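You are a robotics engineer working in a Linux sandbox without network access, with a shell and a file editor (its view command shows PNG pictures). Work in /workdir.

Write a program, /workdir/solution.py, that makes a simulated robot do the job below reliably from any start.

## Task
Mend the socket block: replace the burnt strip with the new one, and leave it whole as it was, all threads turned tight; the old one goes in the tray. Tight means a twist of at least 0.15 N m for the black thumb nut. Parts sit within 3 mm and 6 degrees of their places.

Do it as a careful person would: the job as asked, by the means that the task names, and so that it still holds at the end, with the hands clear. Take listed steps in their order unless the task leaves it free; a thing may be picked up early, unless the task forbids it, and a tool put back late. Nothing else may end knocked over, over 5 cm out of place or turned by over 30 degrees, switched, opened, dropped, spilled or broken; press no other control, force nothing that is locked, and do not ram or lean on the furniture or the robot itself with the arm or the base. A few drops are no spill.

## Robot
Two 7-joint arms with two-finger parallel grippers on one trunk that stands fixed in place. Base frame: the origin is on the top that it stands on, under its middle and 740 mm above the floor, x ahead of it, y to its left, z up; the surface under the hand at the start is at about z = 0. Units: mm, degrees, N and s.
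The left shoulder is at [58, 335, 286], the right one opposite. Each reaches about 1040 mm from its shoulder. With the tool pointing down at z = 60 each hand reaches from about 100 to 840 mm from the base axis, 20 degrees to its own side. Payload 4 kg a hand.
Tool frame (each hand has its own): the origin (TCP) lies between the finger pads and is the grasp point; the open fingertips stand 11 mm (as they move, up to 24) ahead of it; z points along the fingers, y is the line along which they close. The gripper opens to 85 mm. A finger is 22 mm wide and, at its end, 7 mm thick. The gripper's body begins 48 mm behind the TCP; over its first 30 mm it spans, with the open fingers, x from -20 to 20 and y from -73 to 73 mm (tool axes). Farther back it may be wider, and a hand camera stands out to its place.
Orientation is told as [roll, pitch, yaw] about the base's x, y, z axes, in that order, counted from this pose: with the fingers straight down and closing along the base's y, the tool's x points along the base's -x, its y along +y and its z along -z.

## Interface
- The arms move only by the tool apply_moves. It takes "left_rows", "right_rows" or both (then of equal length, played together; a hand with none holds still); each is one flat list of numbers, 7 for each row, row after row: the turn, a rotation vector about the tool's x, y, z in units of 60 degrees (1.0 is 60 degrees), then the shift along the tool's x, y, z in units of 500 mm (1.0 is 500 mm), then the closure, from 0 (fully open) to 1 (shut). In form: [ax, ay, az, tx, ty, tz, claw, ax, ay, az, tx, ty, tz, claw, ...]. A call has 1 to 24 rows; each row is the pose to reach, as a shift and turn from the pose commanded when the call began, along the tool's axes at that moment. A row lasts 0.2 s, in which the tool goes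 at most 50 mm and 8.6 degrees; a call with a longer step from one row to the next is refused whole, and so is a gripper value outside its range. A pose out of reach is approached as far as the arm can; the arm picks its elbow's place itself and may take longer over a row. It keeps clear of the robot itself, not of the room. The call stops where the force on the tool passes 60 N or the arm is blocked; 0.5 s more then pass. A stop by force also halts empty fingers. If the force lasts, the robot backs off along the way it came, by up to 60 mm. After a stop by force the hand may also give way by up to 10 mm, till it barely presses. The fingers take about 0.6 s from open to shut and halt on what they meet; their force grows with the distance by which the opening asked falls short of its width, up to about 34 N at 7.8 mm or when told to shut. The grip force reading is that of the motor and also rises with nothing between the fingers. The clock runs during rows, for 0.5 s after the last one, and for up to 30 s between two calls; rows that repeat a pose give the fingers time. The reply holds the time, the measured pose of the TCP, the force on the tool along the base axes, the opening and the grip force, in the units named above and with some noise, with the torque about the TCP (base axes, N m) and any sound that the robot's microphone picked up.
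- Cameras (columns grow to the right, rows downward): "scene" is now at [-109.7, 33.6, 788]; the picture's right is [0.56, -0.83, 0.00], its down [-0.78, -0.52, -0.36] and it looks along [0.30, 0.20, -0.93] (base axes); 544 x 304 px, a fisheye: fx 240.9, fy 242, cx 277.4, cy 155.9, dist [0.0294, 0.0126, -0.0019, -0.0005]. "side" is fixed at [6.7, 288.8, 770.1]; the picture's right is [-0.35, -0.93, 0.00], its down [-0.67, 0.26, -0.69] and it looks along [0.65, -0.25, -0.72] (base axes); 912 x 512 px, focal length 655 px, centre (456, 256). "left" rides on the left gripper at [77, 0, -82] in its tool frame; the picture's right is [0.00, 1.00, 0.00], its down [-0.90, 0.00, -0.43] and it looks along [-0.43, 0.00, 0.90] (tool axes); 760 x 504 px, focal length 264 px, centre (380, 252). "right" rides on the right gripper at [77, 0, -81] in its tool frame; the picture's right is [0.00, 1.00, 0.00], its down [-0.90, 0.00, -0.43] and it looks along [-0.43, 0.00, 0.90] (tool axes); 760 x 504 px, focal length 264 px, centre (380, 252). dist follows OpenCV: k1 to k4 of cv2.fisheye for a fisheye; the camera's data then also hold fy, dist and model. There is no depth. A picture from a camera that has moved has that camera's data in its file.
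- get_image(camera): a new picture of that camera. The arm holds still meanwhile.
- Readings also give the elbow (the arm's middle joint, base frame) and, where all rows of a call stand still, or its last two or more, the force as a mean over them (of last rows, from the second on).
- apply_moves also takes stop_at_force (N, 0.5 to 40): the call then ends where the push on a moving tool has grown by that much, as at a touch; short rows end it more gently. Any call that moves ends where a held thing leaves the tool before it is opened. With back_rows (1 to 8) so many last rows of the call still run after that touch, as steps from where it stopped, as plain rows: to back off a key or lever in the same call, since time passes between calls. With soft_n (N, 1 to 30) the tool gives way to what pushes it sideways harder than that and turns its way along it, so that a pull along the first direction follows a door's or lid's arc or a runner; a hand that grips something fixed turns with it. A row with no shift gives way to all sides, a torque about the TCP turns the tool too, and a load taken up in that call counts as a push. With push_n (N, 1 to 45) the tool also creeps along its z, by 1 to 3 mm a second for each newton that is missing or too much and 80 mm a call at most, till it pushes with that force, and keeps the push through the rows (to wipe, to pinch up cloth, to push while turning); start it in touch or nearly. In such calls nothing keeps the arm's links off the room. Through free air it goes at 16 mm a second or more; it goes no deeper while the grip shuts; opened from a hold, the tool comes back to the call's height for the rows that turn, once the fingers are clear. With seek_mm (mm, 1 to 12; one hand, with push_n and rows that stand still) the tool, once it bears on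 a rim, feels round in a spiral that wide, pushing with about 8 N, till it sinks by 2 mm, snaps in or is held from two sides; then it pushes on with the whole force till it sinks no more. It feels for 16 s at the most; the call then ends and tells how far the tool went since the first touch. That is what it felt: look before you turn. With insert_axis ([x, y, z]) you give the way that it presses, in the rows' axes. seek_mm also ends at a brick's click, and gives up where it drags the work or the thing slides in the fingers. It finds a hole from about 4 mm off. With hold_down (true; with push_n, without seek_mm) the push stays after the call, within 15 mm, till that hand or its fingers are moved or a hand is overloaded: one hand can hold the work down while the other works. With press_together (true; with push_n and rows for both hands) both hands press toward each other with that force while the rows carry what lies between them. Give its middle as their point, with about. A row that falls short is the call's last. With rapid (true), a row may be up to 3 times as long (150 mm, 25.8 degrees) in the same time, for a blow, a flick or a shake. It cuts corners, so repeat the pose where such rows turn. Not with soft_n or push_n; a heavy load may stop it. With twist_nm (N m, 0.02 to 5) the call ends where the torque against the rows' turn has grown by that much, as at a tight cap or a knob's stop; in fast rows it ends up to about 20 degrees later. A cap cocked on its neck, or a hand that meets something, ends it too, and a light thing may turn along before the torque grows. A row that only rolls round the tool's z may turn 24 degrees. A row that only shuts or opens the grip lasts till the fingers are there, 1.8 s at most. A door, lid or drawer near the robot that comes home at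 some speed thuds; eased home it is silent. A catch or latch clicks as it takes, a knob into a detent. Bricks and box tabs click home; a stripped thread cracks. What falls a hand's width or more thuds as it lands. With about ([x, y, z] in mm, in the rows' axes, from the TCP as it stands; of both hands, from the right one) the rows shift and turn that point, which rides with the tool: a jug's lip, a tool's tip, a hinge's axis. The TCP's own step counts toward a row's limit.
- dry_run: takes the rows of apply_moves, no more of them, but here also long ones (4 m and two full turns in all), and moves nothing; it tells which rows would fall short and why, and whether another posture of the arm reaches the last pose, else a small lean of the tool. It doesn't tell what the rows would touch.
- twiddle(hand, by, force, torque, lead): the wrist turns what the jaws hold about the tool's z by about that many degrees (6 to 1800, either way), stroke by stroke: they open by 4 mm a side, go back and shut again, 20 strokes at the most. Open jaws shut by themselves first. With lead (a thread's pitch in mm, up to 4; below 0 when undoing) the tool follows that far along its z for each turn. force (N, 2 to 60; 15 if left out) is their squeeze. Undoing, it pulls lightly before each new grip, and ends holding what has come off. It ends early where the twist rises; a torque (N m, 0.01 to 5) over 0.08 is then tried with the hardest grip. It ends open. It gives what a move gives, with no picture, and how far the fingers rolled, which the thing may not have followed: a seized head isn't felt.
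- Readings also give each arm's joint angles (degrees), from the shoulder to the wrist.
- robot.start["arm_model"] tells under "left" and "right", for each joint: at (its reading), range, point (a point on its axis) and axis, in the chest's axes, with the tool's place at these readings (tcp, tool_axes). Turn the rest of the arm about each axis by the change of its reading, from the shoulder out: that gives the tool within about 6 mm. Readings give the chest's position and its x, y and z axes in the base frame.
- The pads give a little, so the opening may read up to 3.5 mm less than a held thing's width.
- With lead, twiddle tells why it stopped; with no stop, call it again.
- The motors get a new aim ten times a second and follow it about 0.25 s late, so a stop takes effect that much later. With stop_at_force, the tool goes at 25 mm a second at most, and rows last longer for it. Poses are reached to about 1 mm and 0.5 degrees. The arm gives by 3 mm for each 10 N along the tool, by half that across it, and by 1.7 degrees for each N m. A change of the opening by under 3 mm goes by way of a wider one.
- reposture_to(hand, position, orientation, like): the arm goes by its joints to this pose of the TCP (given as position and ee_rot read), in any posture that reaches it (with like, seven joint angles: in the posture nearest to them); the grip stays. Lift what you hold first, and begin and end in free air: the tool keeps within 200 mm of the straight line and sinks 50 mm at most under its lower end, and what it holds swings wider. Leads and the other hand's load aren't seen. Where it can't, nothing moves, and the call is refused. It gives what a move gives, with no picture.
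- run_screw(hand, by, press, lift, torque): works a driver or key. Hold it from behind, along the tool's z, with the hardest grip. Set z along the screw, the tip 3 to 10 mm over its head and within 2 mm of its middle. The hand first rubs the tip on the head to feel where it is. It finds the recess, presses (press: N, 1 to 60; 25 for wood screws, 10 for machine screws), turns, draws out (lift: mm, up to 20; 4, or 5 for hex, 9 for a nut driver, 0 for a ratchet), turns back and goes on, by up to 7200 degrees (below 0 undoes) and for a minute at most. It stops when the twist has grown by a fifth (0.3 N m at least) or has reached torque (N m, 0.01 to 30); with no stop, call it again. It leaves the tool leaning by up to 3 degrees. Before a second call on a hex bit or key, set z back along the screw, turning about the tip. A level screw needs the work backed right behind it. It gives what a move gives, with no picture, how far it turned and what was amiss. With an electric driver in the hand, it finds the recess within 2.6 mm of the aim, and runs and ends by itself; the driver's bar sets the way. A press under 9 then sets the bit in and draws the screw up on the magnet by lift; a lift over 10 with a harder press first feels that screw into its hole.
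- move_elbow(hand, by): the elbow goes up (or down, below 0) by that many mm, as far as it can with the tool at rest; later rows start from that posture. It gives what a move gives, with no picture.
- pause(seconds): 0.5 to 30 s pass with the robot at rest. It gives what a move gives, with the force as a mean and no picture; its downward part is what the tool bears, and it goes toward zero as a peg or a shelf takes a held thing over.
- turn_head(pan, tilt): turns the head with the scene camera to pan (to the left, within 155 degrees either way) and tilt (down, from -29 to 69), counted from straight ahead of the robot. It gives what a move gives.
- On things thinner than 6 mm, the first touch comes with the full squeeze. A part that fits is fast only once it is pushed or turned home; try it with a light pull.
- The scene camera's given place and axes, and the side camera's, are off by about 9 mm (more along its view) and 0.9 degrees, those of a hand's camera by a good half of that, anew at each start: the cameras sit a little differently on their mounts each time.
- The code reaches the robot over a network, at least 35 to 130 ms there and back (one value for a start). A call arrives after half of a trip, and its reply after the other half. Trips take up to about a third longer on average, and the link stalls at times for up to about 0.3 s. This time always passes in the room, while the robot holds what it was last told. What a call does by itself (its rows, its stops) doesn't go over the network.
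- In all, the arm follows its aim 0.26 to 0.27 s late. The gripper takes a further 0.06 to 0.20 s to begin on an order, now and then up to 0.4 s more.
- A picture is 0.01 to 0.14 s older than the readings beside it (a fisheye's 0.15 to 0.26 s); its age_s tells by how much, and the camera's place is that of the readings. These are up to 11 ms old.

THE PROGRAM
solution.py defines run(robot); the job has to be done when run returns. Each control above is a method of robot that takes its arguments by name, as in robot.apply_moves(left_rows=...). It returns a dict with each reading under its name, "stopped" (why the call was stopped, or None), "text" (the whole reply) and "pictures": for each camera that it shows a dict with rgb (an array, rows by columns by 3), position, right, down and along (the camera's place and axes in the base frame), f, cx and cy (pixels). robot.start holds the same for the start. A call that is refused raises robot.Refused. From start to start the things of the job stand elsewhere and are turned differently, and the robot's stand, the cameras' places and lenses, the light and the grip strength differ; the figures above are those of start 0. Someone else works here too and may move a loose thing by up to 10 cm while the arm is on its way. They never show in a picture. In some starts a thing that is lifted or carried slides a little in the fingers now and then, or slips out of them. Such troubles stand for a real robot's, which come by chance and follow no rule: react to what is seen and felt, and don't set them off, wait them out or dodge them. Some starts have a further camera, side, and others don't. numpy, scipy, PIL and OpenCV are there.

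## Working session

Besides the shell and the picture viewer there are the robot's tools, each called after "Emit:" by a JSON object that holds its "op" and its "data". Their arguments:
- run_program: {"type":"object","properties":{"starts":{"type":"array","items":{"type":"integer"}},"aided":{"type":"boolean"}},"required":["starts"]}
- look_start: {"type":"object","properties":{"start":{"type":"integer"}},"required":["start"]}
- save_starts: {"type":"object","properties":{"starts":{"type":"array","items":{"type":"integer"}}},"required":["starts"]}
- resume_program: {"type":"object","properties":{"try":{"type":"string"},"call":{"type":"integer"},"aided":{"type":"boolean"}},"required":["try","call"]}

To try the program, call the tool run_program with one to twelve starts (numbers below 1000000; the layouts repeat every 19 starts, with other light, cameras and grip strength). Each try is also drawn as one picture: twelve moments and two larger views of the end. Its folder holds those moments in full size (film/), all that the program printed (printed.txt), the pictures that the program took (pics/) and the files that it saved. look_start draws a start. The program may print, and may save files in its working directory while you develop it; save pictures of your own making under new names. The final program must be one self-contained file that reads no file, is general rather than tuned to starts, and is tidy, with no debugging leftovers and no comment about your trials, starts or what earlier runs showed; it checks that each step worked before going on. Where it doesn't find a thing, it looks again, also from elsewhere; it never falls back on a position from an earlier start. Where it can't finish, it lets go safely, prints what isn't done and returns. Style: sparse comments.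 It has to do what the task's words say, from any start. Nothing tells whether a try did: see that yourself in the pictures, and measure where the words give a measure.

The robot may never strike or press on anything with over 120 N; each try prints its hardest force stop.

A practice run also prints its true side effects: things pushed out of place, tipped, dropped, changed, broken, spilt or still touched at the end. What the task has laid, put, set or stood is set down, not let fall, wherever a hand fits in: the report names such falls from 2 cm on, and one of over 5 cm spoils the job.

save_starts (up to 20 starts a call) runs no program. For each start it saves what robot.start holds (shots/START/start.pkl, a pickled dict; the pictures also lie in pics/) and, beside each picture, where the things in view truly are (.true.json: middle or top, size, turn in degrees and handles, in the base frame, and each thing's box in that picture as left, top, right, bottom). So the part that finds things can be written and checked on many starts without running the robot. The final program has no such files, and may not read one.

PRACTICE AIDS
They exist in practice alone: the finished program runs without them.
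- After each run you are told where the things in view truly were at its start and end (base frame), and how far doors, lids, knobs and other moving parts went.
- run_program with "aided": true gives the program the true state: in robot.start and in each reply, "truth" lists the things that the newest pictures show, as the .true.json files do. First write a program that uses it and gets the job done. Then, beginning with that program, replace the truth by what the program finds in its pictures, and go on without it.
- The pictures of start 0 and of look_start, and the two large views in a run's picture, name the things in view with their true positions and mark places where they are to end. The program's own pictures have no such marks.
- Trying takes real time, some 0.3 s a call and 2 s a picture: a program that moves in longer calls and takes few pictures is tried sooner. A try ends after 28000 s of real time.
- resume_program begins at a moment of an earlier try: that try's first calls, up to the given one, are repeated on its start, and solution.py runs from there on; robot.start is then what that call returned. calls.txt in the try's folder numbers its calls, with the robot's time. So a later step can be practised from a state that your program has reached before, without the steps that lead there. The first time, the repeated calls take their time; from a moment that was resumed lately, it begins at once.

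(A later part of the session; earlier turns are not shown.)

View /workdir/pics/side_0.png

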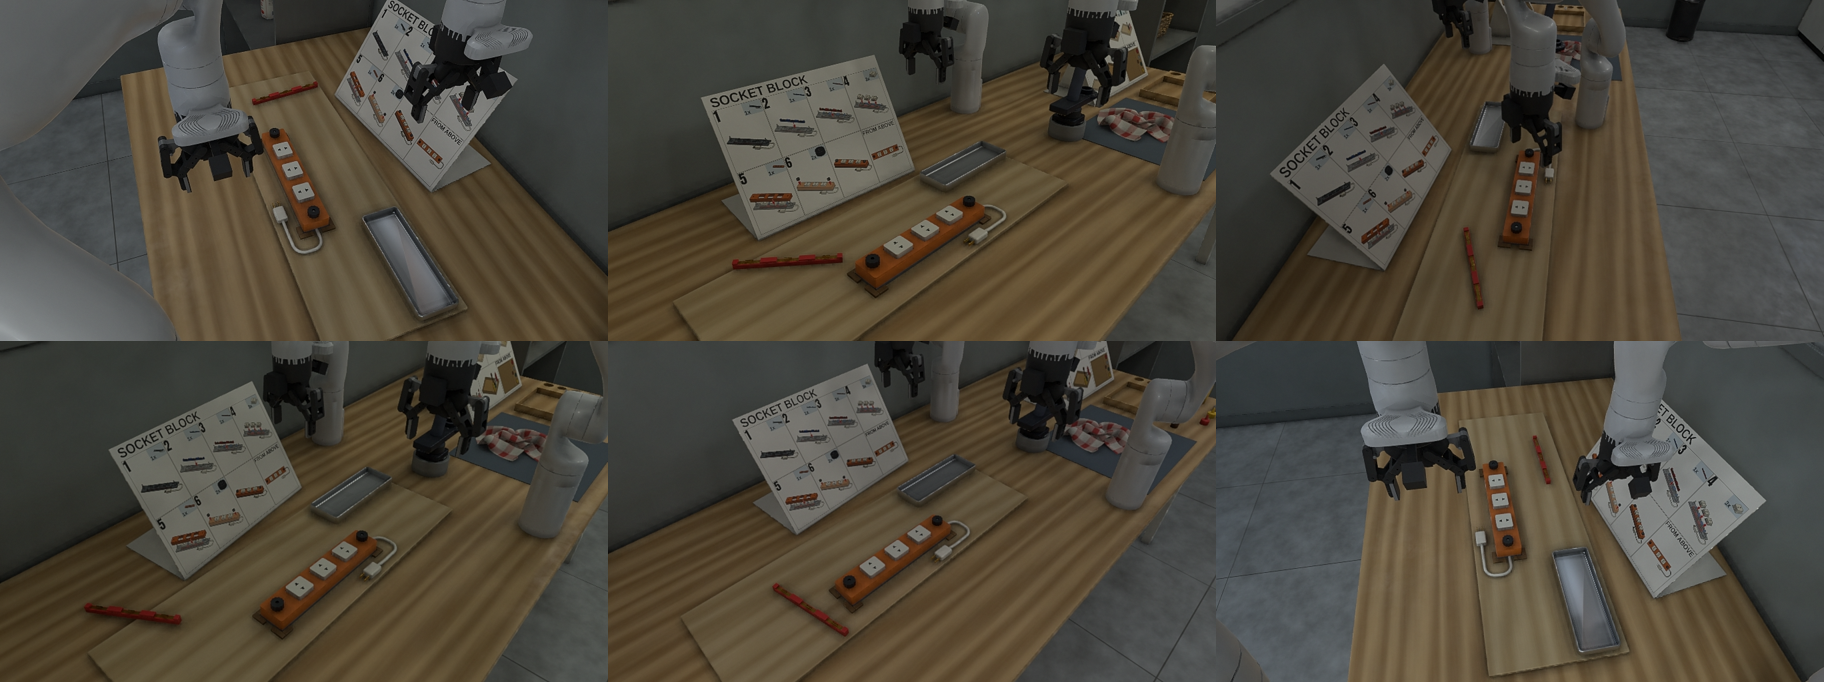

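View /workdir/pics/side_1.png

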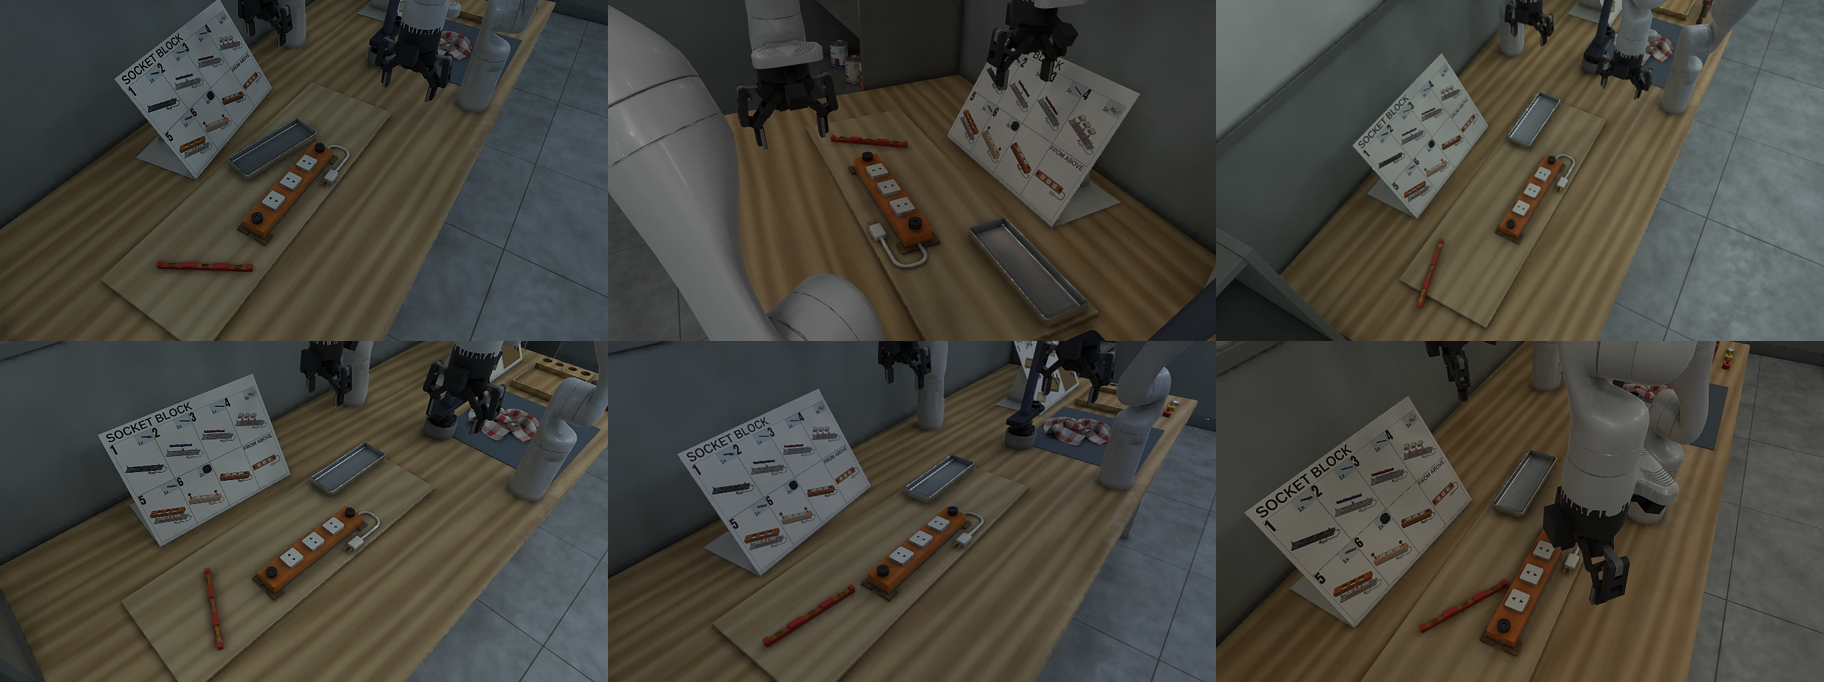

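View /workdir/pics/side_2.png

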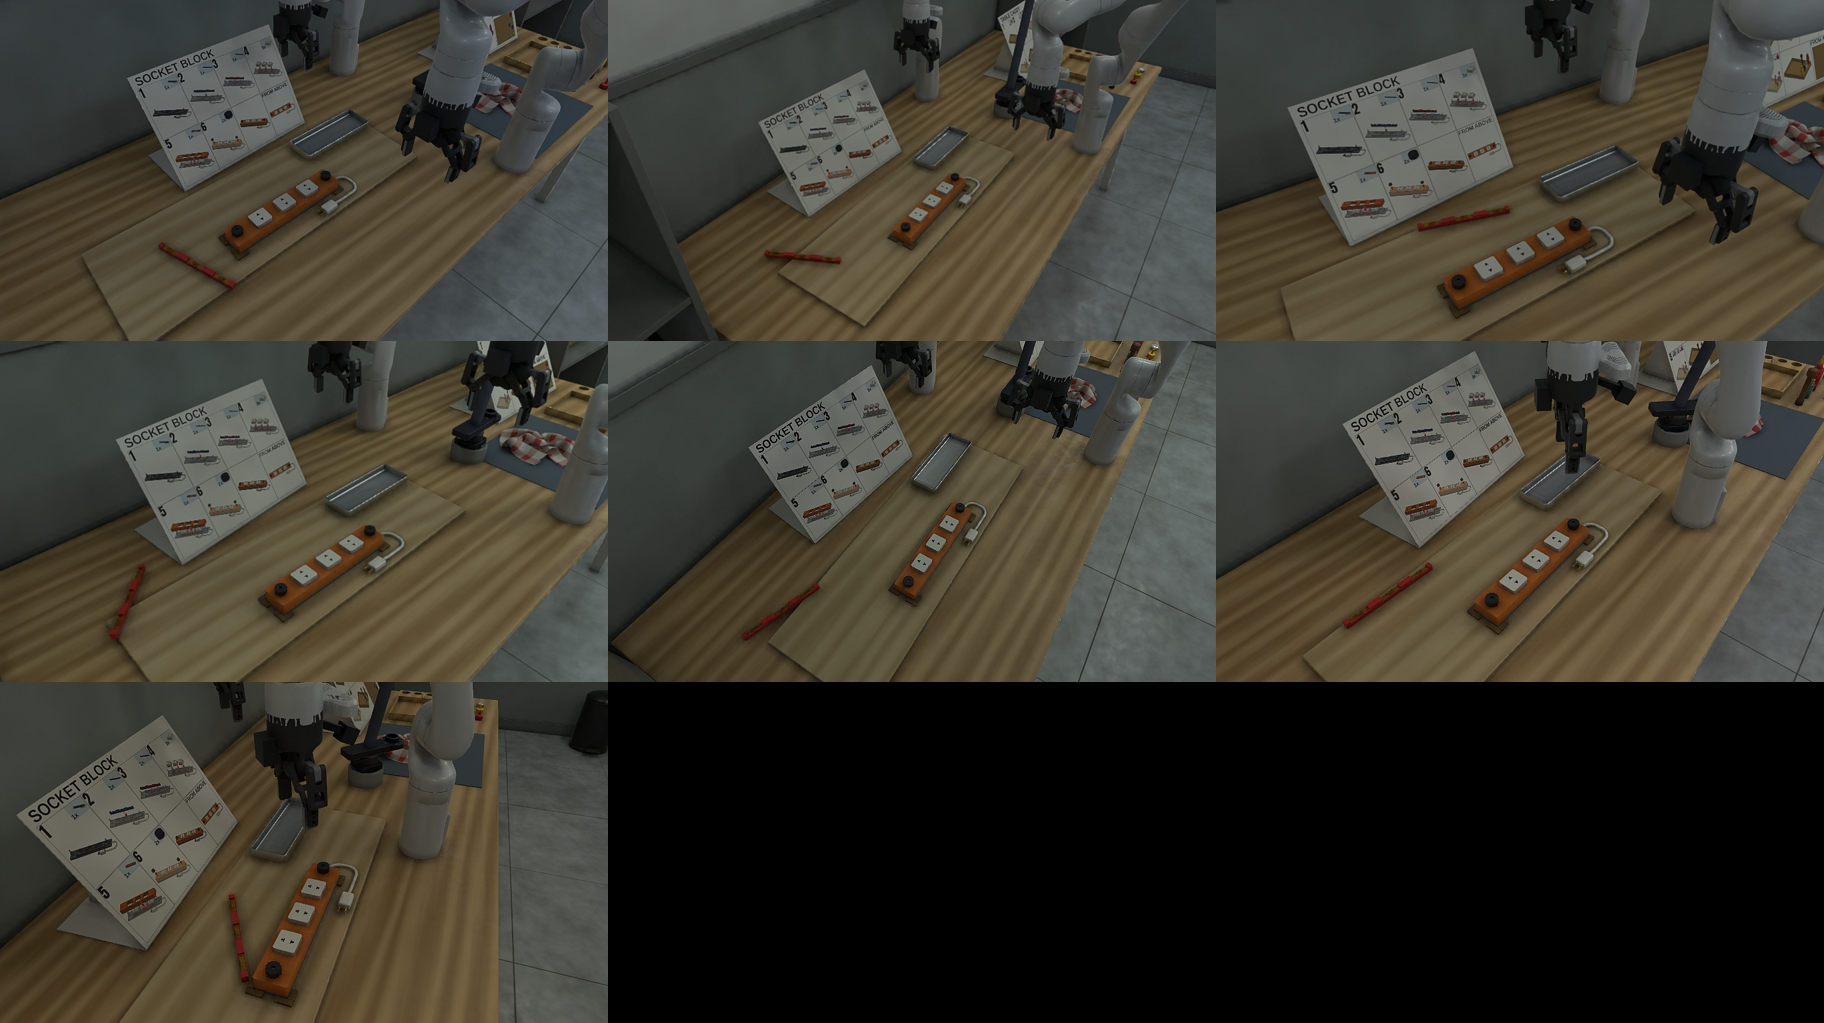

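```bash
cd /workdir; python3 - <<'E'
from PIL import Image, ImageOps
im=Image.open('shots/11/pics/000_side.png').crop((30,70,400,440)).resize((1110,1110),Image.LANCZOS)
ImageOps.autocontrast(im).save('pics/leaf.png')
E
```

```text
(no output)
```

View /workdir/pics/leaf.png

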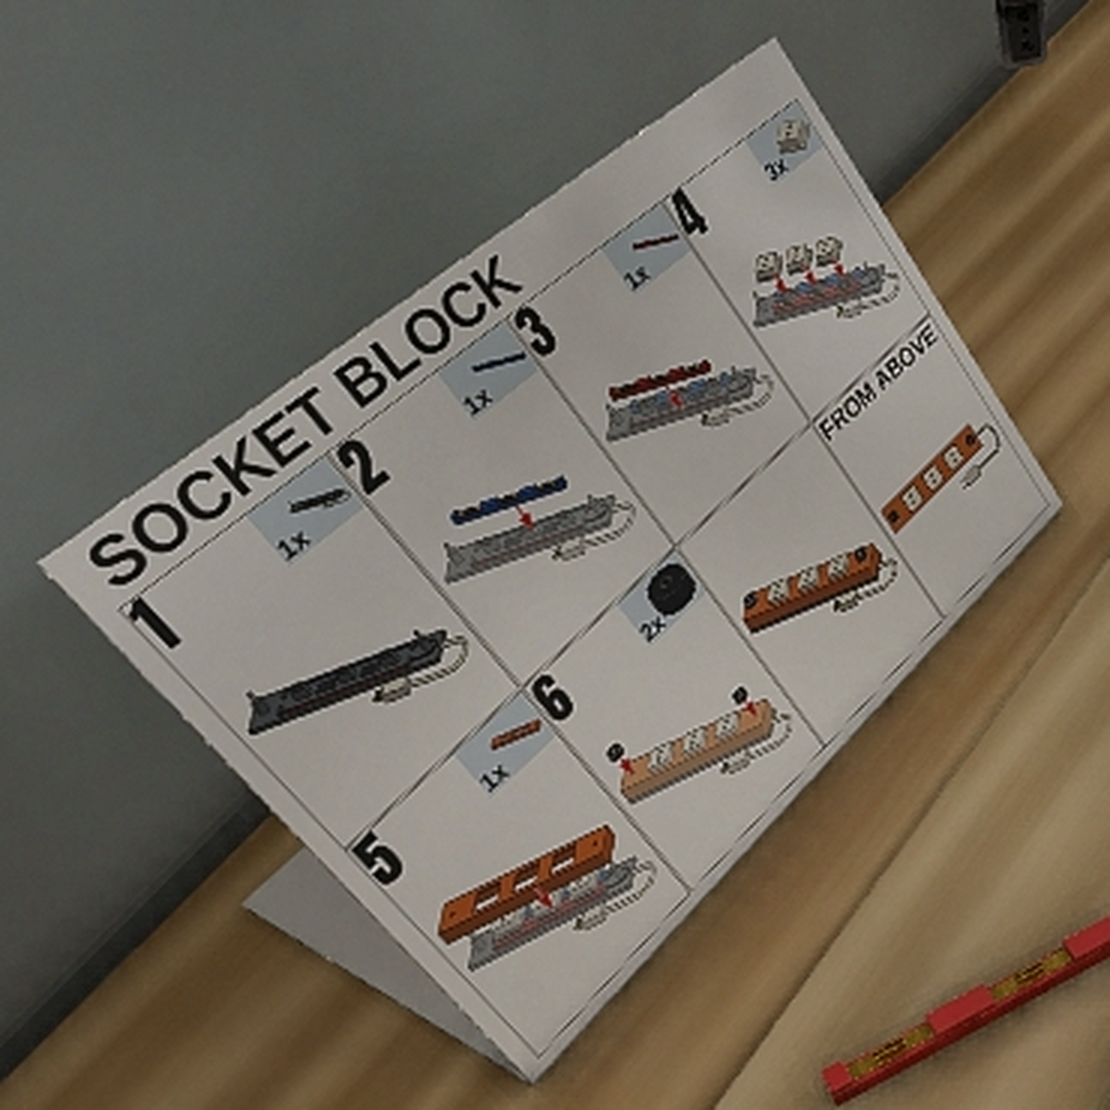

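```bash
mkdir -p /workdir/dev; cd /workdir; cat > dev/lib0.py <<'E'
import numpy as np, cv2, pickle
from scipy.spatial.transform import Rotation as Rot
R0 = np.diag([-1., 1., -1.])
def rpy(r): return Rot.from_euler('xyz', r, degrees=True).as_matrix() @ R0
def down(yaw, pitch=0., roll=0.): return rpy([roll, pitch, yaw])
class Arm:
    def __init__(s, robot, side):
        s.r, s.side = robot, side
        s.last = robot.start
        s.sync(); s.claw = 1 - s.last[side+'_gripper_width']/85.
        s.claw = min(1,max(0,s.claw))
    def meas(s):
        return np.array(s.last[s.side+'_position']), rpy(s.last[s.side+'_ee_rot'])
    def sync(s): s.p, s.R = s.meas()
    def row(s, p, R, claw):
        return list(Rot.from_matrix(s.R.T @ R).as_rotvec(degrees=True)/60) + list(s.R.T @ (p-s.p)/500) + [claw]
    def go(s, p=None, R=None, claw=None, step=45, astep=8, hold=0, quiet=False, **kw):
        p = s.p if p is None else np.array(p, float); R = s.R if R is None else R
        claw = s.claw if claw is None else claw
        rv = Rot.from_matrix(s.R.T @ R).as_rotvec(degrees=True)
        n = max(1, int(np.ceil(max(np.linalg.norm(p-s.p)/step, np.linalg.norm(rv)/astep))))
        p0, Rs = s.p.copy(), s.R.copy()
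        way = [(p0+(p-p0)*k/n, Rs @ Rot.from_rotvec(rv*k/n, degrees=True).as_matrix()) for k in range(1, n+1)]
        way += [way[-1]]*hold
        s.claw = claw
        while way:
            part, way = way[:24], way[24:]
            rows = [float(v) for q, Q in part for v in s.row(q, Q, claw)]
            s.last = s.r.apply_moves(**{s.side+'_rows': rows}, **kw)
            s.p, s.R = part[-1]
            if s.last['stopped']:
                s.sync(); break
        if not quiet: s.show('go %s'%np.round(p,1))
        return s.last
    def show(s, tag=''):
        l=s.last; k=s.side
        print(tag, 't',l['t'], 'pos', l[k+'_position'], l[k+'_ee_rot'], 'F', l[k+'_wrist_force'], l[k+'_wrist_torque'], 'w', l[k+'_gripper_width'], l[k+'_finger_force'], 'j', l[k+'_joint angles'], 'stop', l['stopped'], list(l.get('pictures',{})))
    def pic(s):
        s.last = s.r.get_image(camera=s.side)
        return s.last['pictures'][s.side]
    def dry(s, p, R):
        rows=[float(v) for v in s.row(np.array(p,float),R,s.claw)]
        return s.r.dry_run(**{s.side+'_rows': rows})
def truth(robot, name, rep=None):
    t=(rep or robot.start)['truth']
    return [x for x in t if x['name']==name]
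E
cat > dev/e1.py <<'E'
def run(robot):
    print(type(robot.start['truth']), str(robot.start['truth'])[:500])
    L, R = Arm(robot,'left'), Arm(robot,'right')
    r=L.dry([900,70,60],down(0)); print(r)
    for p in ([1000,-22,20],[1007,-61,20],[1006,-147,16],[960,-150,16]):
        for y in (0,90,-90):
            for a in (L,R):
                print(a.side,p,y,a.dry(p,down(y))['text'])
    r=L.go([480,70,130],down(0)); print(r['text']); r=robot.get_image(camera='left'); print(r['text'], r.keys())
    L.go([560,70,90],down(0)); L.pic()
    L.go([660,70,100],down(0)); L.pic()
    L.go([655,70,120],down(-90)); L.pic()
    L.go([655,90,70],down(-90,0,0)@Rot.from_euler('y',-35,degrees=True).as_matrix()); L.pic()
    L.go([655,70,200],down(-90))
    L.go([650,-100,190],down(-90)@Rot.from_euler('y',-40,degrees=True).as_matrix()); L.pic()
    L.go([830,-90,190]); L.pic()
    L.go([800,0,200],down(0))
    L.go([940,-22,80],down(0)); L.pic()
E
cat dev/lib0.py dev/e1.py > solution.py
```

```text
(no output)
```

Emit:
{"op": "run_program", "data": {"starts": [0], "aided": true}}

```text
start 0: the program ran to its end; ended at 23 s after 43 calls; force stops 0; side effects: none; picture: runs/002_start0/film.png
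truly, at the start (base frame, mm): new strip middle [973.0, -22.0, 18.0], turned 95.0 degrees; orange block cover middle [655.0, 70.0, 30.0], turned 180.0 degrees; white outlet middle [725.0, 70.0, 43.0], turned 180.0 degrees; white outlet middle [655.0, 70.0, 43.0], turned 180.0 degrees; white outlet middle [585.0, 70.0, 43.0], turned 180.0 degrees; black thumb nut middle [786.0, 70.0, 49.0], turned -180.0 degrees; black thumb nut middle [524.0, 70.0, 49.0], turned -180.0 degrees; tray top [372.0, -68.0, 14.0], turned 0.0 degrees; tray middle [372.0, -68.0, 21.0], turned -180.0 degrees; grey socket block base middle [630.0, 92.0, 32.0], turned 180.0 degrees; plywood repair board middle [655.0, 10.0, 8.0], turned -180.0 degrees; socket block leaflet middle [739.0, -283.0, 133.0], turned -171.0 degrees
truly, at the end (base frame, mm): new strip middle [973.0, -22.0, 18.0], turned 95.0 degrees; orange block cover middle [654.0, 70.0, 30.0], turned 180.0 degrees; white outlet middle [724.0, 70.0, 43.0], turned 180.0 degrees; white outlet middle [654.0, 70.0, 43.0], turned 180.0 degrees; white outlet middle [584.0, 70.0, 43.0], turned 180.0 degrees; black thumb nut middle [785.0, 70.0, 49.0], turned 180.0 degrees; black thumb nut middle [523.0, 71.0, 49.0], turned 180.0 degrees; tray top [372.0, -68.0, 14.0], turned 0.0 degrees; plywood repair board middle [655.0, 10.0, 8.0], turned -180.0 degrees; grey socket block base middle [629.0, 92.0, 32.0], turned 180.0 degrees; socket block leaflet middle [739.0, -283.0, 133.0], turned -171.0 degrees; tray middle [372.0, -68.0, 21.0], turned -180.0 degrees
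op None []
t: 4.8
left_position: [482.3, 70.4, 127.0]
left_ee_rot: [0.1, 0.0, 0.0]
left_wrist_force: [-0.6, 0.5, -0.6]
left_wrist_torque: [-0.01, 0.01, 0.02]
left_gripper_width: 85.2
left_finger_force: 0.0
left_joint angles: [10.4, 41.0, -35.0, 90.6, 26.7, 57.0, 126.4]
left_elbow: [333.2, 285.9, 606.3]
right_position: [444.7, -116.8, 332.1]
right_ee_rot: [0.0, 0.0, 0.0]
right_wrist_force: [-0.2, -0.1, -0.3]
right_wrist_torque: [0.02, -0.03, 0.0]
right_gripper_width: 85.1
right_finger_force: 0.0
right_joint angles: [9.3, 20.3, -28.7, 79.6, 9.7, 82.5, 142.2]
right_elbow: [201.8, -314.2, 681.8]
left joints allow a turn about the tool's z of: [80.0, -360.0]
chest position: [0.1, -0.1, 285.9]
chest axes: [[1.0, -0.0001, 0.0], [0.0001, 1.0, 0.0], [0.0, 0.0, 1.0]]
head pan, tilt: [33.7, 68.8]
taken dict_keys(['stopped', 'text', 'taken', 'truth', 'pictures'])
go [560.  70.  90.] t 6.0 pos [560.7, 71.1, 88.5] [0.0, 0.3, 0.0] F [0.0, 0.2, 0.0] [0.03, 0.02, -0.01] w 85.2 0.2 j [10.2, 51.4, -33.0, 76.9, 29.1, 60.4, 132.2] stop None []
go [660.  70. 100.] t 7.3 pos [664.2, 70.2, 100.5] [-0.1, 0.3, 0.0] F [-0.2, -0.8, -0.8] [0.05, 0.0, 0.02] w 85.2 0.2 j [12.3, 62.3, -32.4, 48.1, 29.1, 75.9, 143.5] stop None []
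go [655.  70. 120.] t 10.4 pos [658.0, 71.5, 110.1] [-0.1, 0.0, -48.7] F [-0.2, 0.3, -0.1] [-0.01, -0.01, -0.04] w 85.2 0.1 j [3.3, 81.8, -97.7, 49.4, 88.7, 101.2, 175.3] stop None []
go [655.  90.  70.] t 12.2 pos [645.2, 86.2, 63.8] [-0.1, -35.3, -48.6] F [2.6, -0.8, 3.9] [-0.15, 0.09, 0.09] w 85.2 0.3 j [-23.8, 97.4, -102.6, 98.1, 110.1, 71.1, 155.1] stop None []
go [655.  70. 200.] t 14.3 pos [655.8, 75.0, 179.6] [-0.1, -2.6, -48.2] F [0.8, -0.8, 0.1] [0.0, -0.02, 0.01] w 85.2 0.2 j [3.7, 80.0, -110.6, 48.8, 96.2, 109.5, 175.1] stop None []
go [ 650. -100.  190.] t 16.1 pos [764.2, -56.8, 177.1] [-0.1, -42.3, -48.4] F [-0.7, -0.8, 0.3] [0.03, 0.0, 0.04] w 85.2 0.1 j [-1.4, 89.8, -112.2, 63.5, 108.7, 68.4, 167.9] stop None []
go [830. -90. 190.] t 17.6 pos [801.5, -21.0, 176.6] [0.0, -42.6, -48.3] F [0.6, 0.7, 0.5] [0.02, 0.03, 0.02] w 85.2 0.1 j [-5.0, 83.6, -98.8, 56.8, 92.6, 58.4, 175.4] stop None []
go [800.   0. 200.] t 21.1 pos [717.2, 25.4, 183.3] [-3.6, -0.7, 39.9] F [0.5, -0.2, -0.2] [-0.02, 0.02, -0.04] w 85.2 0.0 j [24.4, 74.6, -85.4, 2.0, 84.1, 101.7, 113.5] stop None []
go [940. -22.  80.] t 22.4 pos [724.1, 30.2, 174.4] [-3.9, -0.8, 40.0] F [-0.1, -0.6, 1.0] [0.02, 0.0, 0.05] w 85.2 0.1 j [24.0, 75.4, -85.2, 1.6, 83.9, 100.6, 114.1] stop None []
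```

```bash
cd /workdir; ls -R runs/002_start0; head -c 9000 runs/002_start0/printed.txt; cat runs/002_start0/calls.txt | tail -25 | cut -c1-250
```

```text
runs/002_start0:
calls.txt
film
film.png
pics
printed.txt
solution.py

runs/002_start0/film:
00_0s.png
01_0s.png
02_6s.png
03_6s.png
04_6s.png
05_12s.png
06_12s.png
07_18s.png
08_18s.png
09_18s.png
10_23s.png
11_23s.png

runs/002_start0/pics:
000_left.json
000_left.png
000_right.json
000_right.png
000_scene.json
000_scene.png
000_side.json
000_side.png
027_left.json
027_left.png
030_left.json
030_left.png
032_left.json
032_left.png
034_left.json
034_left.png
037_left.json
037_left.png
040_left.json
040_left.png
043_left.json
043_left.png
046_left.json
046_left.png
<class 'list'> [{'name': 'new strip', 'centre': [973.0, -22.0, 18.0], 'size': [200.0, 12.0, 15.0], 'yaw': 95.0, 'tilt': 0, 'foot_top_z': [10.0, 25.0]}, {'name': 'orange block cover', 'centre': [655.0, 70.0, 30.0], 'size': [300.0, 58.0, 24.0], 'yaw': 180.0, 'tilt': 0, 'foot_top_z': [18.0, 42.0]}, {'name': 'white outlet', 'centre': [725.0, 70.0, 43.0], 'size': [50.0, 46.0, 18.0], 'yaw': 180.0, 'tilt': 0, 'foot_top_z': [34.0, 52.0]}, {'name': 'white outlet', 'centre': [655.0, 70.0, 43.0], 'size': [50.0, 46.0, 18.
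{'stopped': None, 'text': 'left hand would fall short: row 1 (row 1: joint 4 at its end (1 is at the shoulder); short by 177.0 mm and 0.0 degrees; no clear posture reaches the last pose from here)', 'left hand would fall short': 'row 1 (row 1: joint 4 at its end (1 is at the shoulder); short by 177.0 mm and 0.0 degrees; no clear posture reaches the last pose from here)', 'truth': [{'name': 'new strip', 'centre': [973.0, -22.0, 18.0], 'size': [200.0, 12.0, 15.0], 'yaw': 95.0, 'tilt': 0, 'foot_top_z': [10.0, 25.0]}, {'name': 'orange block cover', 'centre': [655.0, 70.0, 30.0], 'size': [300.0, 58.0, 24.0], 'yaw': 180.0, 'tilt': 0, 'foot_top_z': [18.0, 42.0]}, {'name': 'white outlet', 'centre': [725.0, 70.0, 43.0], 'size': [50.0, 46.0, 18.0], 'yaw': 180.0, 'tilt': 0, 'foot_top_z': [34.0, 52.0]}, {'name': 'white outlet', 'centre': [655.0, 70.0, 43.0], 'size': [50.0, 46.0, 18.0], 'yaw': 180.0, 'tilt': 0, 'foot_top_z': [34.0, 52.0]}, {'name': 'white outlet', 'centre': [585.0, 70.0, 43.0], 'size': [50.0, 46.0, 18.0], 'yaw': 180.0, 'tilt': 0, 'foot_top_z': [34.0, 52.0]}, {'name': 'black thumb nut', 'centre': [786.0, 70.0, 49.0], 'size': [26.0, 26.0, 15.0], 'yaw': -180.0, 'tilt': 0, 'foot_top_z': [42.0, 57.0]}, {'name': 'black thumb nut', 'centre': [524.0, 70.0, 49.0], 'size': [26.0, 26.0, 15.0], 'yaw': -180.0, 'tilt': 0, 'foot_top_z': [42.0, 57.0]}, {'name': 'tray', 'top': [372.0, -68.0, 14.0], 'size': [232.0, 78.0], 'yaw': 0.0}, {'name': 'tray', 'centre': [372.0, -68.0, 21.0], 'size': [240.0, 85.0, 22.0], 'yaw': -180.0, 'tilt': 0, 'foot_top_z': [10.0, 32.0]}, {'name': 'grey socket block base', 'centre': [630.0, 92.0, 32.0], 'size': [350.0, 101.0, 45.0], 'yaw': 180.0, 'tilt': 0, 'foot_top_z': [9.0, 54.0]}, {'name': 'plywood repair board', 'centre': [655.0, 10.0, 8.0], 'size': [820.0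, 280.0, 16.0], 'yaw': -180.0, 'tilt': 0, 'foot_top_z': [0.0, 16.0]}, {'name': 'socket block leaflet', 'centre': [739.0, -283.0, 133.0], 'size': [420.0, 193.0, 265.0], 'yaw': -171.0, 'tilt': 0, 'foot_top_z': [0.0, 265.0]}], 'pictures': {}}
left [1000, -22, 20] 0 left hand would fall short: row 1 (row 1: joint 4 at its end (1 is at the shoulder); short by 313.0 mm and 0.0 degrees; no clear posture reaches the last pose from here)
right [1000, -22, 20] 0 right hand would fall short: row 1 (row 1: joint 4 at its end (1 is at the shoulder); short by 322.0 mm and 0.0 degrees; no clear posture reaches the last pose from here)
left [1000, -22, 20] 90 left hand would fall short: row 1 (row 1: joint 4 at its end (1 is at the shoulder); short by 313.0 mm and 44.0 degrees; no clear posture reaches the last pose from here)
right [1000, -22, 20] 90 right hand would fall short: row 1 (row 1: joint 7 at its end (1 is at the shoulder); short by 369.0 mm and 51.0 degrees; no clear posture reaches the last pose from here)
left [1000, -22, 20] -90 left hand would fall short: row 1 (row 1: joint 7 at its end (1 is at the shoulder); short by 376.0 mm and 53.0 degrees; no clear posture reaches the last pose from here)
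right [1000, -22, 20] -90 right hand would fall short: row 1 (row 1: joint 4 at its end (1 is at the shoulder); short by 322.0 mm and 45.0 degrees; no clear posture reaches the last pose from here)
left [1007, -61, 20] 0 left hand would fall short: row 1 (row 1: joint 4 at its end (1 is at the shoulder); short by 337.0 mm and 0.0 degrees; no clear posture reaches the last pose from here)
right [1007, -61, 20] 0 right hand would fall short: row 1 (row 1: joint 4 at its end (1 is at the shoulder); short by 318.0 mm and 0.0 degrees; no clear posture reaches the last pose from here)
left [1007, -61, 20] 90 left hand would fall short: row 1 (row 1: joint 4 at its end (1 is at the shoulder); short by 337.0 mm and 46.0 degrees; no clear posture reaches the last pose from here)
right [1007, -61, 20] 90 right hand would fall short: row 1 (row 1: joint 7 at its end (1 is at the shoulder); short by 371.0 mm and 51.0 degrees; no clear posture reaches the last pose from here)
left [1007, -61, 20] -90 left hand would fall short: row 1 (row 1: joint 7 at its end (1 is at the shoulder); short by 390.0 mm and 53.0 degrees; no clear posture reaches the last pose from here)
right [1007, -61, 20] -90 right hand would fall short: row 1 (row 1: joint 4 at its end (1 is at the shoulder); short by 318.0 mm and 45.0 degrees; no clear posture reaches the last pose from here)
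left [1006, -147, 16] 0 left hand would fall short: row 1 (row 1: joint 4 at its end (1 is at the shoulder); short by 379.0 mm and 0.0 degrees; no clear posture reaches the last pose from here)
right [1006, -147, 16] 0 right hand would fall short: row 1 (row 1: joint 4 at its end (1 is at the shoulder); short by 299.0 mm and 0.0 degrees; no clear posture reaches the last pose from here)
left [1006, -147, 16] 90 left hand would fall short: row 1 (row 1: joint 4 at its end (1 is at the shoulder); short by 379.0 mm and 48.0 degrees; no clear posture reaches the last pose from here)
right [1006, -147, 16] 90 right hand would fall short: row 1 (row 1: joint 7 at its end (1 is at the shoulder); short by 369.0 mm and 51.0 degrees; no clear posture reaches the last pose from here)
left [1006, -147, 16] -90 left hand would fall short: row 1 (row 1: joint 7 at its end (1 is at the shoulder); short by 420.0 mm and 54.0 degrees; no clear posture reaches the last pose from here)
right [1006, -147, 16] -90 right hand would fall short: row 1 (row 1: joint 4 at its end (1 is at the shoulder); short by 299.0 mm and 42.0 degrees; no clear posture reaches the last pose from here)
left [960, -150, 16] 0 left hand would fall short: row 1 (row 1: joint 4 at its end (1 is at the shoulder); short by 338.0 mm and 0.0 degrees; no clear posture reaches the last pose from here)
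right [960, -150, 16] 0 right hand would fall short: row 1 (row 1: joint 4 at its end (1 is at the shoulder); short by 246.0 mm and 0.0 degrees; no clear posture reaches the last pose from here)
left [960, -150, 16] 90 left hand would fall short: row 1 (row 1: joint 4 at its end (1 is at the shoulder); short by 338.0 mm and 45.0 degrees; no clear posture reaches the last pose from here)
right [960, -150, 16] 90 right hand would fall short: row 1 (row 1: joint 7 at its end (1 is at the shoulder); short by 332.0 mm and 49.0 degrees; no clear posture reaches the last pose from here)
left [960, -150, 16] -90 left hand would fall short: row 1 (row 1: joint 7 at its end (1 is at the shoulder); short by 383.0 mm and 51.0 degrees; no clear posture reaches the last pose from here)
right [960, -150, 16] -90 right hand would fall short: row 1 (row 1: joint 4 at its end (1 is at the shoulder); short by 246.0 mm and 37.0 degrees; no clear posture reaches the last pose from here)
go [480.  70. 130.] t 4.8 pos [482.3, 70.4, 127.0] [0.1, 0.0, 0.0] F [-0.6, 0.5, -0.6] [-0.01, 0.01, 0.02] w 85.2 0.0 j [10.4, 41.0, -35.0, 90.6, 26.7, 57.0, 126.4] stop None []
t: 4.8
left_position: [482.3, 70.4, 127.0]
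left_ee_rot: [0.1, 0.0, 0.0]
left_wrist_force: [-0.6, 0.5, -0.6]
left_wrist_torque: [-0.01, 0.01, 0.02]
left_gripper_width: 85.2
left_finger_force: 0.0
left_joint angles: [10.4, 41.0, -35.0, 90.6, 26.7, 57.0, 126.4]
left_elbow: [333.2, 285.9, 606.3]
right_position: [444.7, -116.8, 332.1]
right_ee_rot: [0.0, 0.0, 0.0]
right_wrist_force: [-0.2, -0.1, -0.3]
right_wrist_torque: [0.02, -0.03, 0.0]
right_gripper_width: 85.1
right_finger_force: 0.0
right_joint angles: [9.3, 20.3, -28.7, 79.6, 9.7, 82.5, 142.2]
right_elbow: [201.8, -314.2, 681.8]
left joints allow a turn about the tool's z of: [80.0, -360.0]
chest position: [0.1, -0.1, 285.9]
chest axes: [[1.0, -0.0001, 0.0], [0.0001, 1.0, 0.0], [0.0, 0.0, 1.0]]
head pan, tilt: [33.7, 68.8]
taken dict_keys(['stopped', 'text', 'taken', 'truth', 'pictures'])
go [560.  70.  90.] t 6.0 pos [560.7, 71.1, 88.5] [0.0, 0.3, 0.0] F [0.0, 0.2, 0.0] [0.03, 0.02, -0.01] w 85.2 0.2 j [10.2, 51.4, -33.0, 76.9, 29.1, 60.4, 132.2] stop None []
go [660.  70. 100.] t 7.3 pos [664.2, 70.2, 100.5] [-0.1, 0.3, 0.0] F [-0.2, -0.8, -0.8] [0.05, 0.0, 0.02] w 85.2 0.2 j [12.3, 62.3, -32.4, 48.1, 29.1, 75.9, 143.5] stop None []
go [655.  70. 120.] t 10.4 pos [658.0, 71.5, 110.1] [-0.1, 0.0, -48.7] F [-0.2, 0.3, -0.1] [-0.01, -0.01, -0.04] w 85.2 0.1 j [3.3, 81.8, -97.7, 49.4, 88.7, 101.2, 175.3] stop None []
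go [655.  90.  70.] t 12.2 pos [645.2, 86.2, 63.8] [-0.1, -35.3, -48.6] F [2.6, -0.8, 3.9] [-0.15, 0.09, 0.09] w 85.2 0.3 j [-23.8, 97.4, -102.6, 98.1, 110.1, 71.1, 155.119 2.2 s dry_run
20 2.3 s dry_run
21 2.4 s dry_run
22 2.5 s dry_run
23 2.6 s dry_run
24 2.7 s dry_run
25 2.8 s dry_run
26 4.8 s apply_moves
27 4.9 s get_image
28 6.0 s apply_moves
29 6.1 s get_image
30 7.3 s apply_moves
31 7.4 s get_image
32 10.4 s apply_moves
33 10.5 s get_image
34 12.2 s apply_moves
35 12.3 s get_image
36 14.3 s apply_moves
37 16.1 s apply_moves
38 16.2 s get_image
39 17.6 s apply_moves
40 17.6 s get_image
41 21.1 s apply_moves
42 22.4 s apply_moves
43 22.5 s get_image
```

View /workdir/runs/002_start0/film.png

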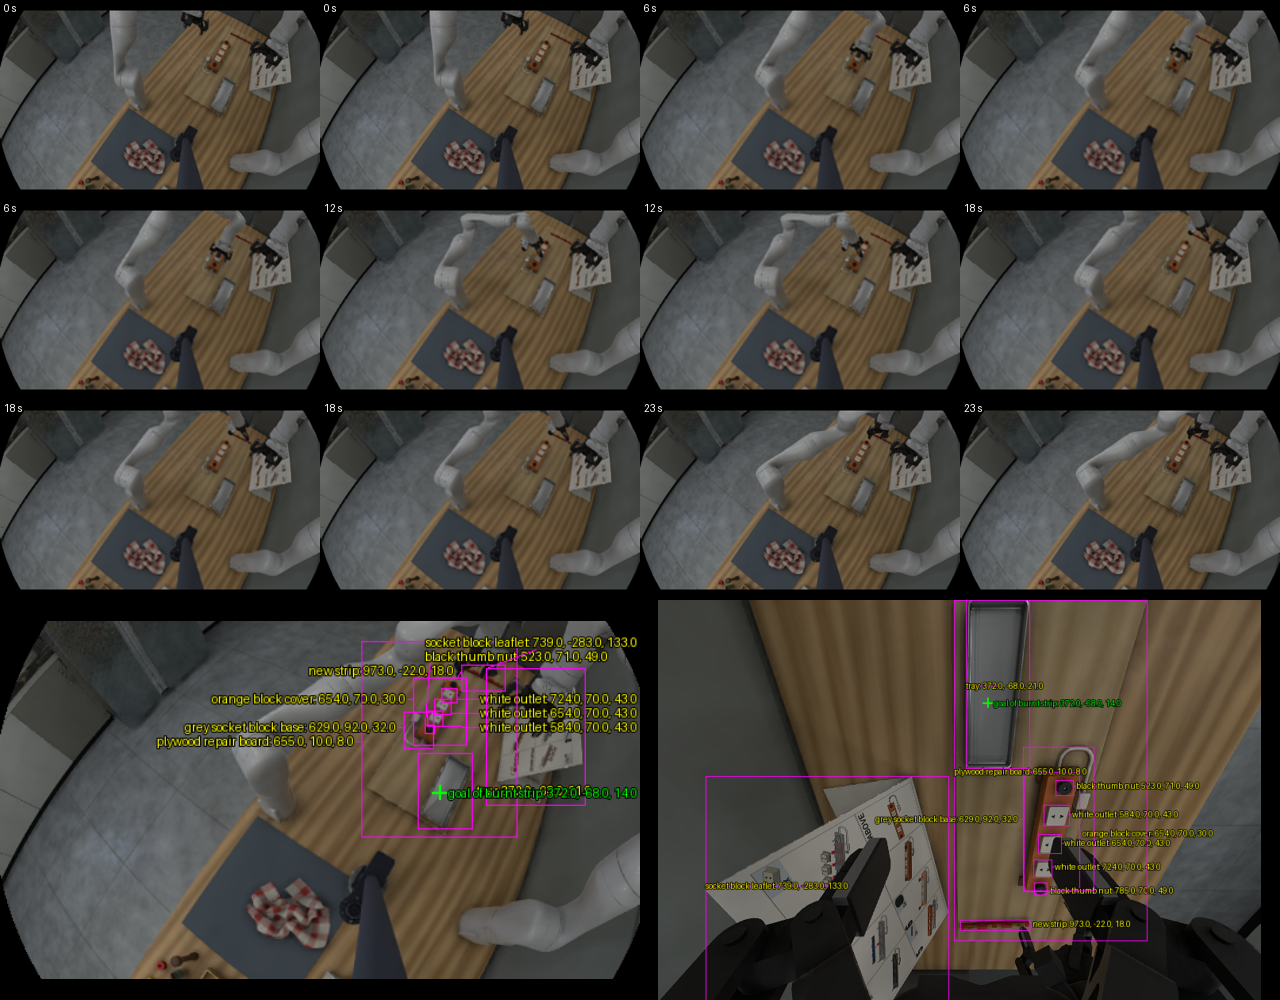

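```bash
cd /workdir; cat > dev/mont.py <<'E'
import sys
from PIL import Image, ImageOps
import numpy as np
def mont(files,out,cols=2,scale=1,gain=1.5,crop=None):
    ims=[Image.open(f).convert('RGB') for f in files]
    if crop: ims=[i.crop(crop) for i in ims]
    w=int(max(i.width for i in ims)*scale);h=int(max(i.height for i in ims)*scale)
    W=Image.new('RGB',(w*cols,h*((len(ims)+cols-1)//cols)))
    for k,i in enumerate(ims):
        i=i.resize((int(i.width*scale),int(i.height*scale)),Image.LANCZOS)
        i=Image.fromarray(np.clip(np.array(i)*float(gain),0,255).astype('uint8'))
        W.paste(i,(k%cols*w,k//cols*h))
    W.save(out)
if __name__=='__main__':
    import argparse
    a=argparse.ArgumentParser();a.add_argument('f',nargs='+');a.add_argument('-o',default='pics/m.png');a.add_argument('-c',type=int,default=2);a.add_argument('-s',type=float,default=1);a.add_argument('-g',type=float,default=1.5);a.add_argument('--crop')
    a=a.parse_args();mont(a.f,a.o,a.c,a.s,a.g,a.crop and tuple(map(int,a.crop.split(','))))
E
python3 dev/mont.py runs/002_start0/pics/0{27,30,32,34,37,40}_left.png
```

```text
(no output)
```

View /workdir/pics/m.png

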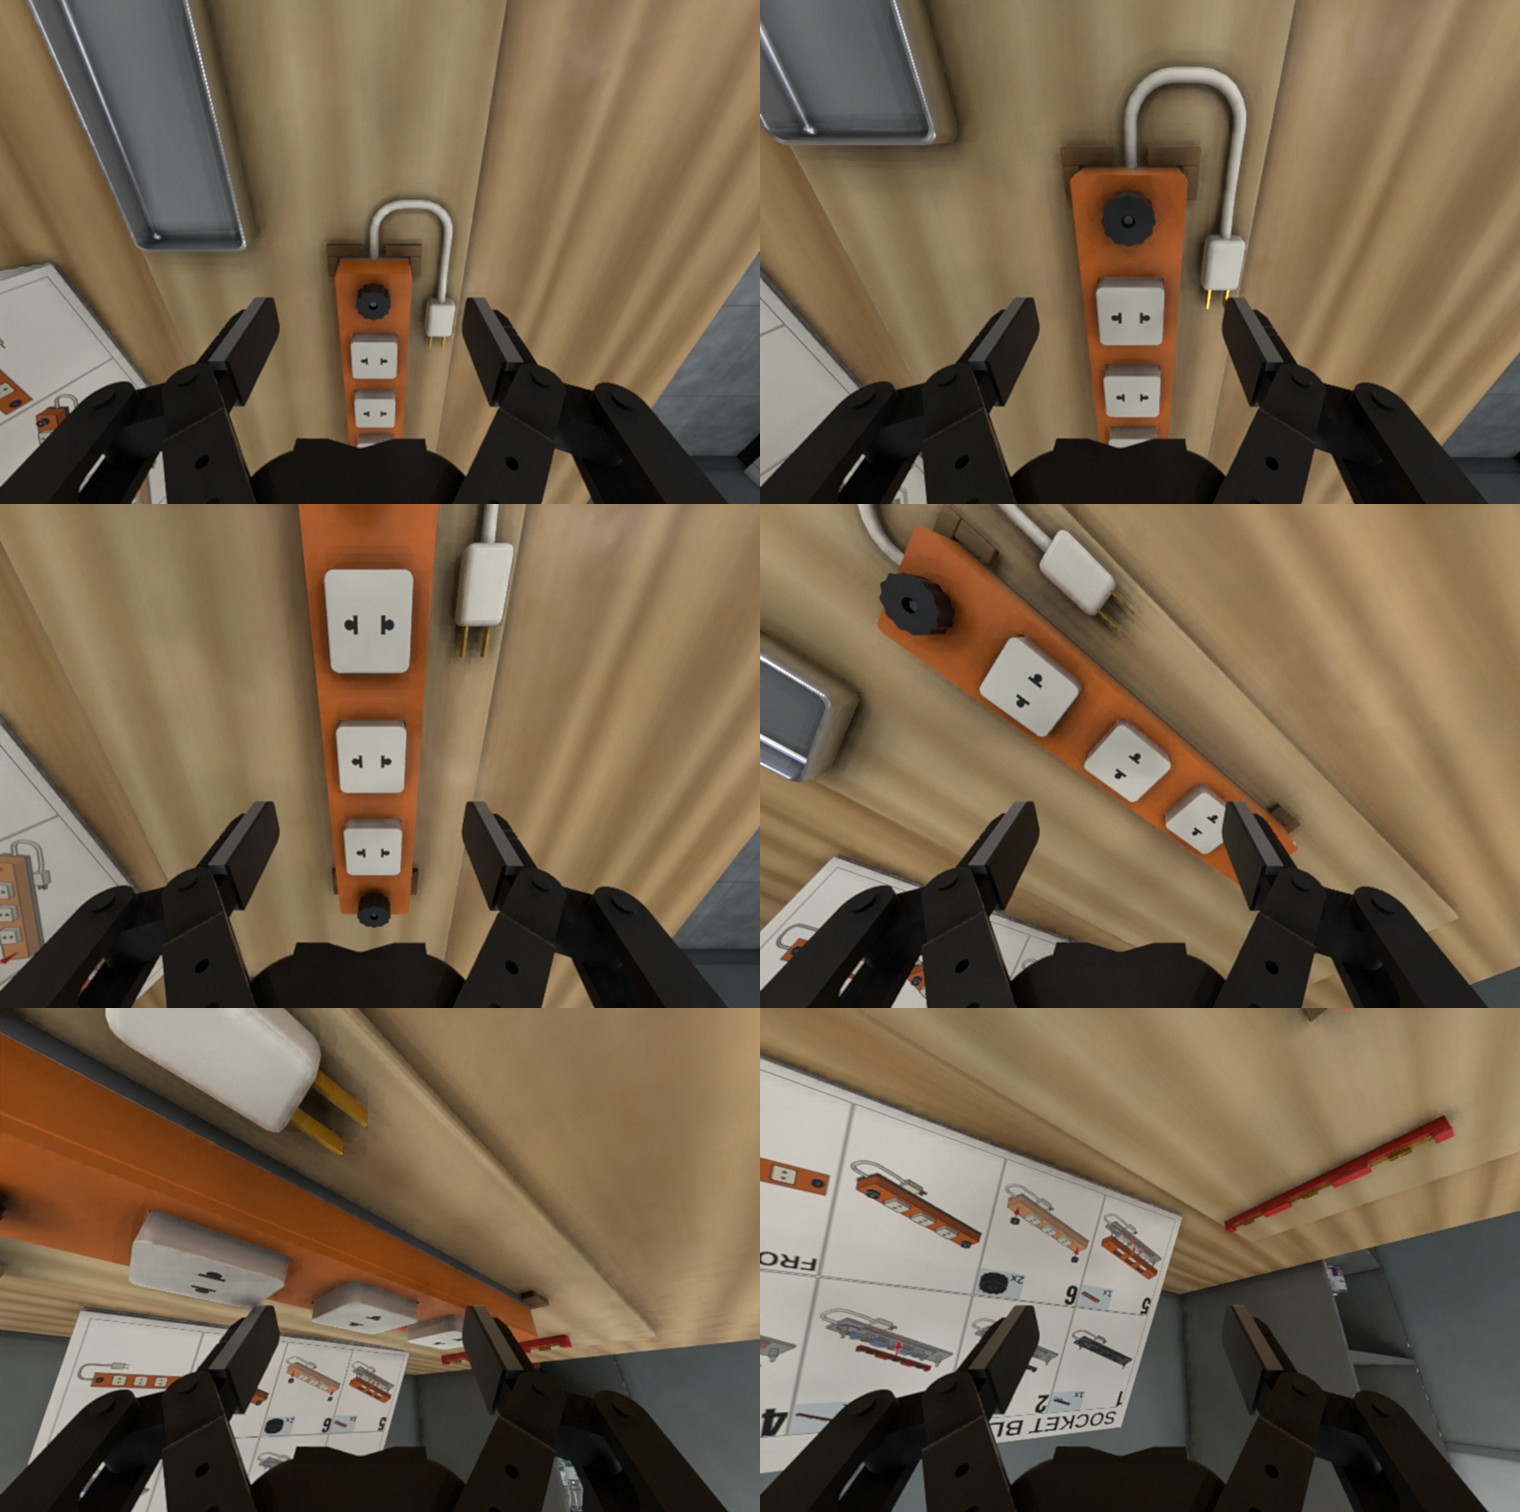

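```bash
cd /workdir; cat > dev/e2.py <<'E'
def run(robot):
    L, R = Arm(robot,'left'), Arm(robot,'right')
    def pause(s=0.5):
        L.last=robot.pause(seconds=s); L.show('  pause')
    def info(r):
        print({k:v for k,v in r.items() if k not in ('text','truth','pictures') and not k.startswith(('right','chest','head'))})
    print(L.p)
    L.go([424,70,120],down(0)); pause(); pause(); pause(2)
    L.go([524,70,120],down(0)); pause(); pause(); pause(2)
    L.go([424,70,120],down(90),hold=3); pause(); pause(); pause(2)
    L.pic()
    L.go([424,70,120],down(0),claw=0.5,hold=3); pause(); L.pic()
    L.go([424,70,65],down(0),step=20,hold=2);pause(); L.pic()
    r=robot.twiddle(hand='left',by=-1800,lead=-1.5); info(r); L.last=r; L.sync(); L.pic()
    print(robot.get_image(camera='side')['truth'])
E
cat dev/lib0.py dev/e2.py > solution.py
```

```text
(no output)
```

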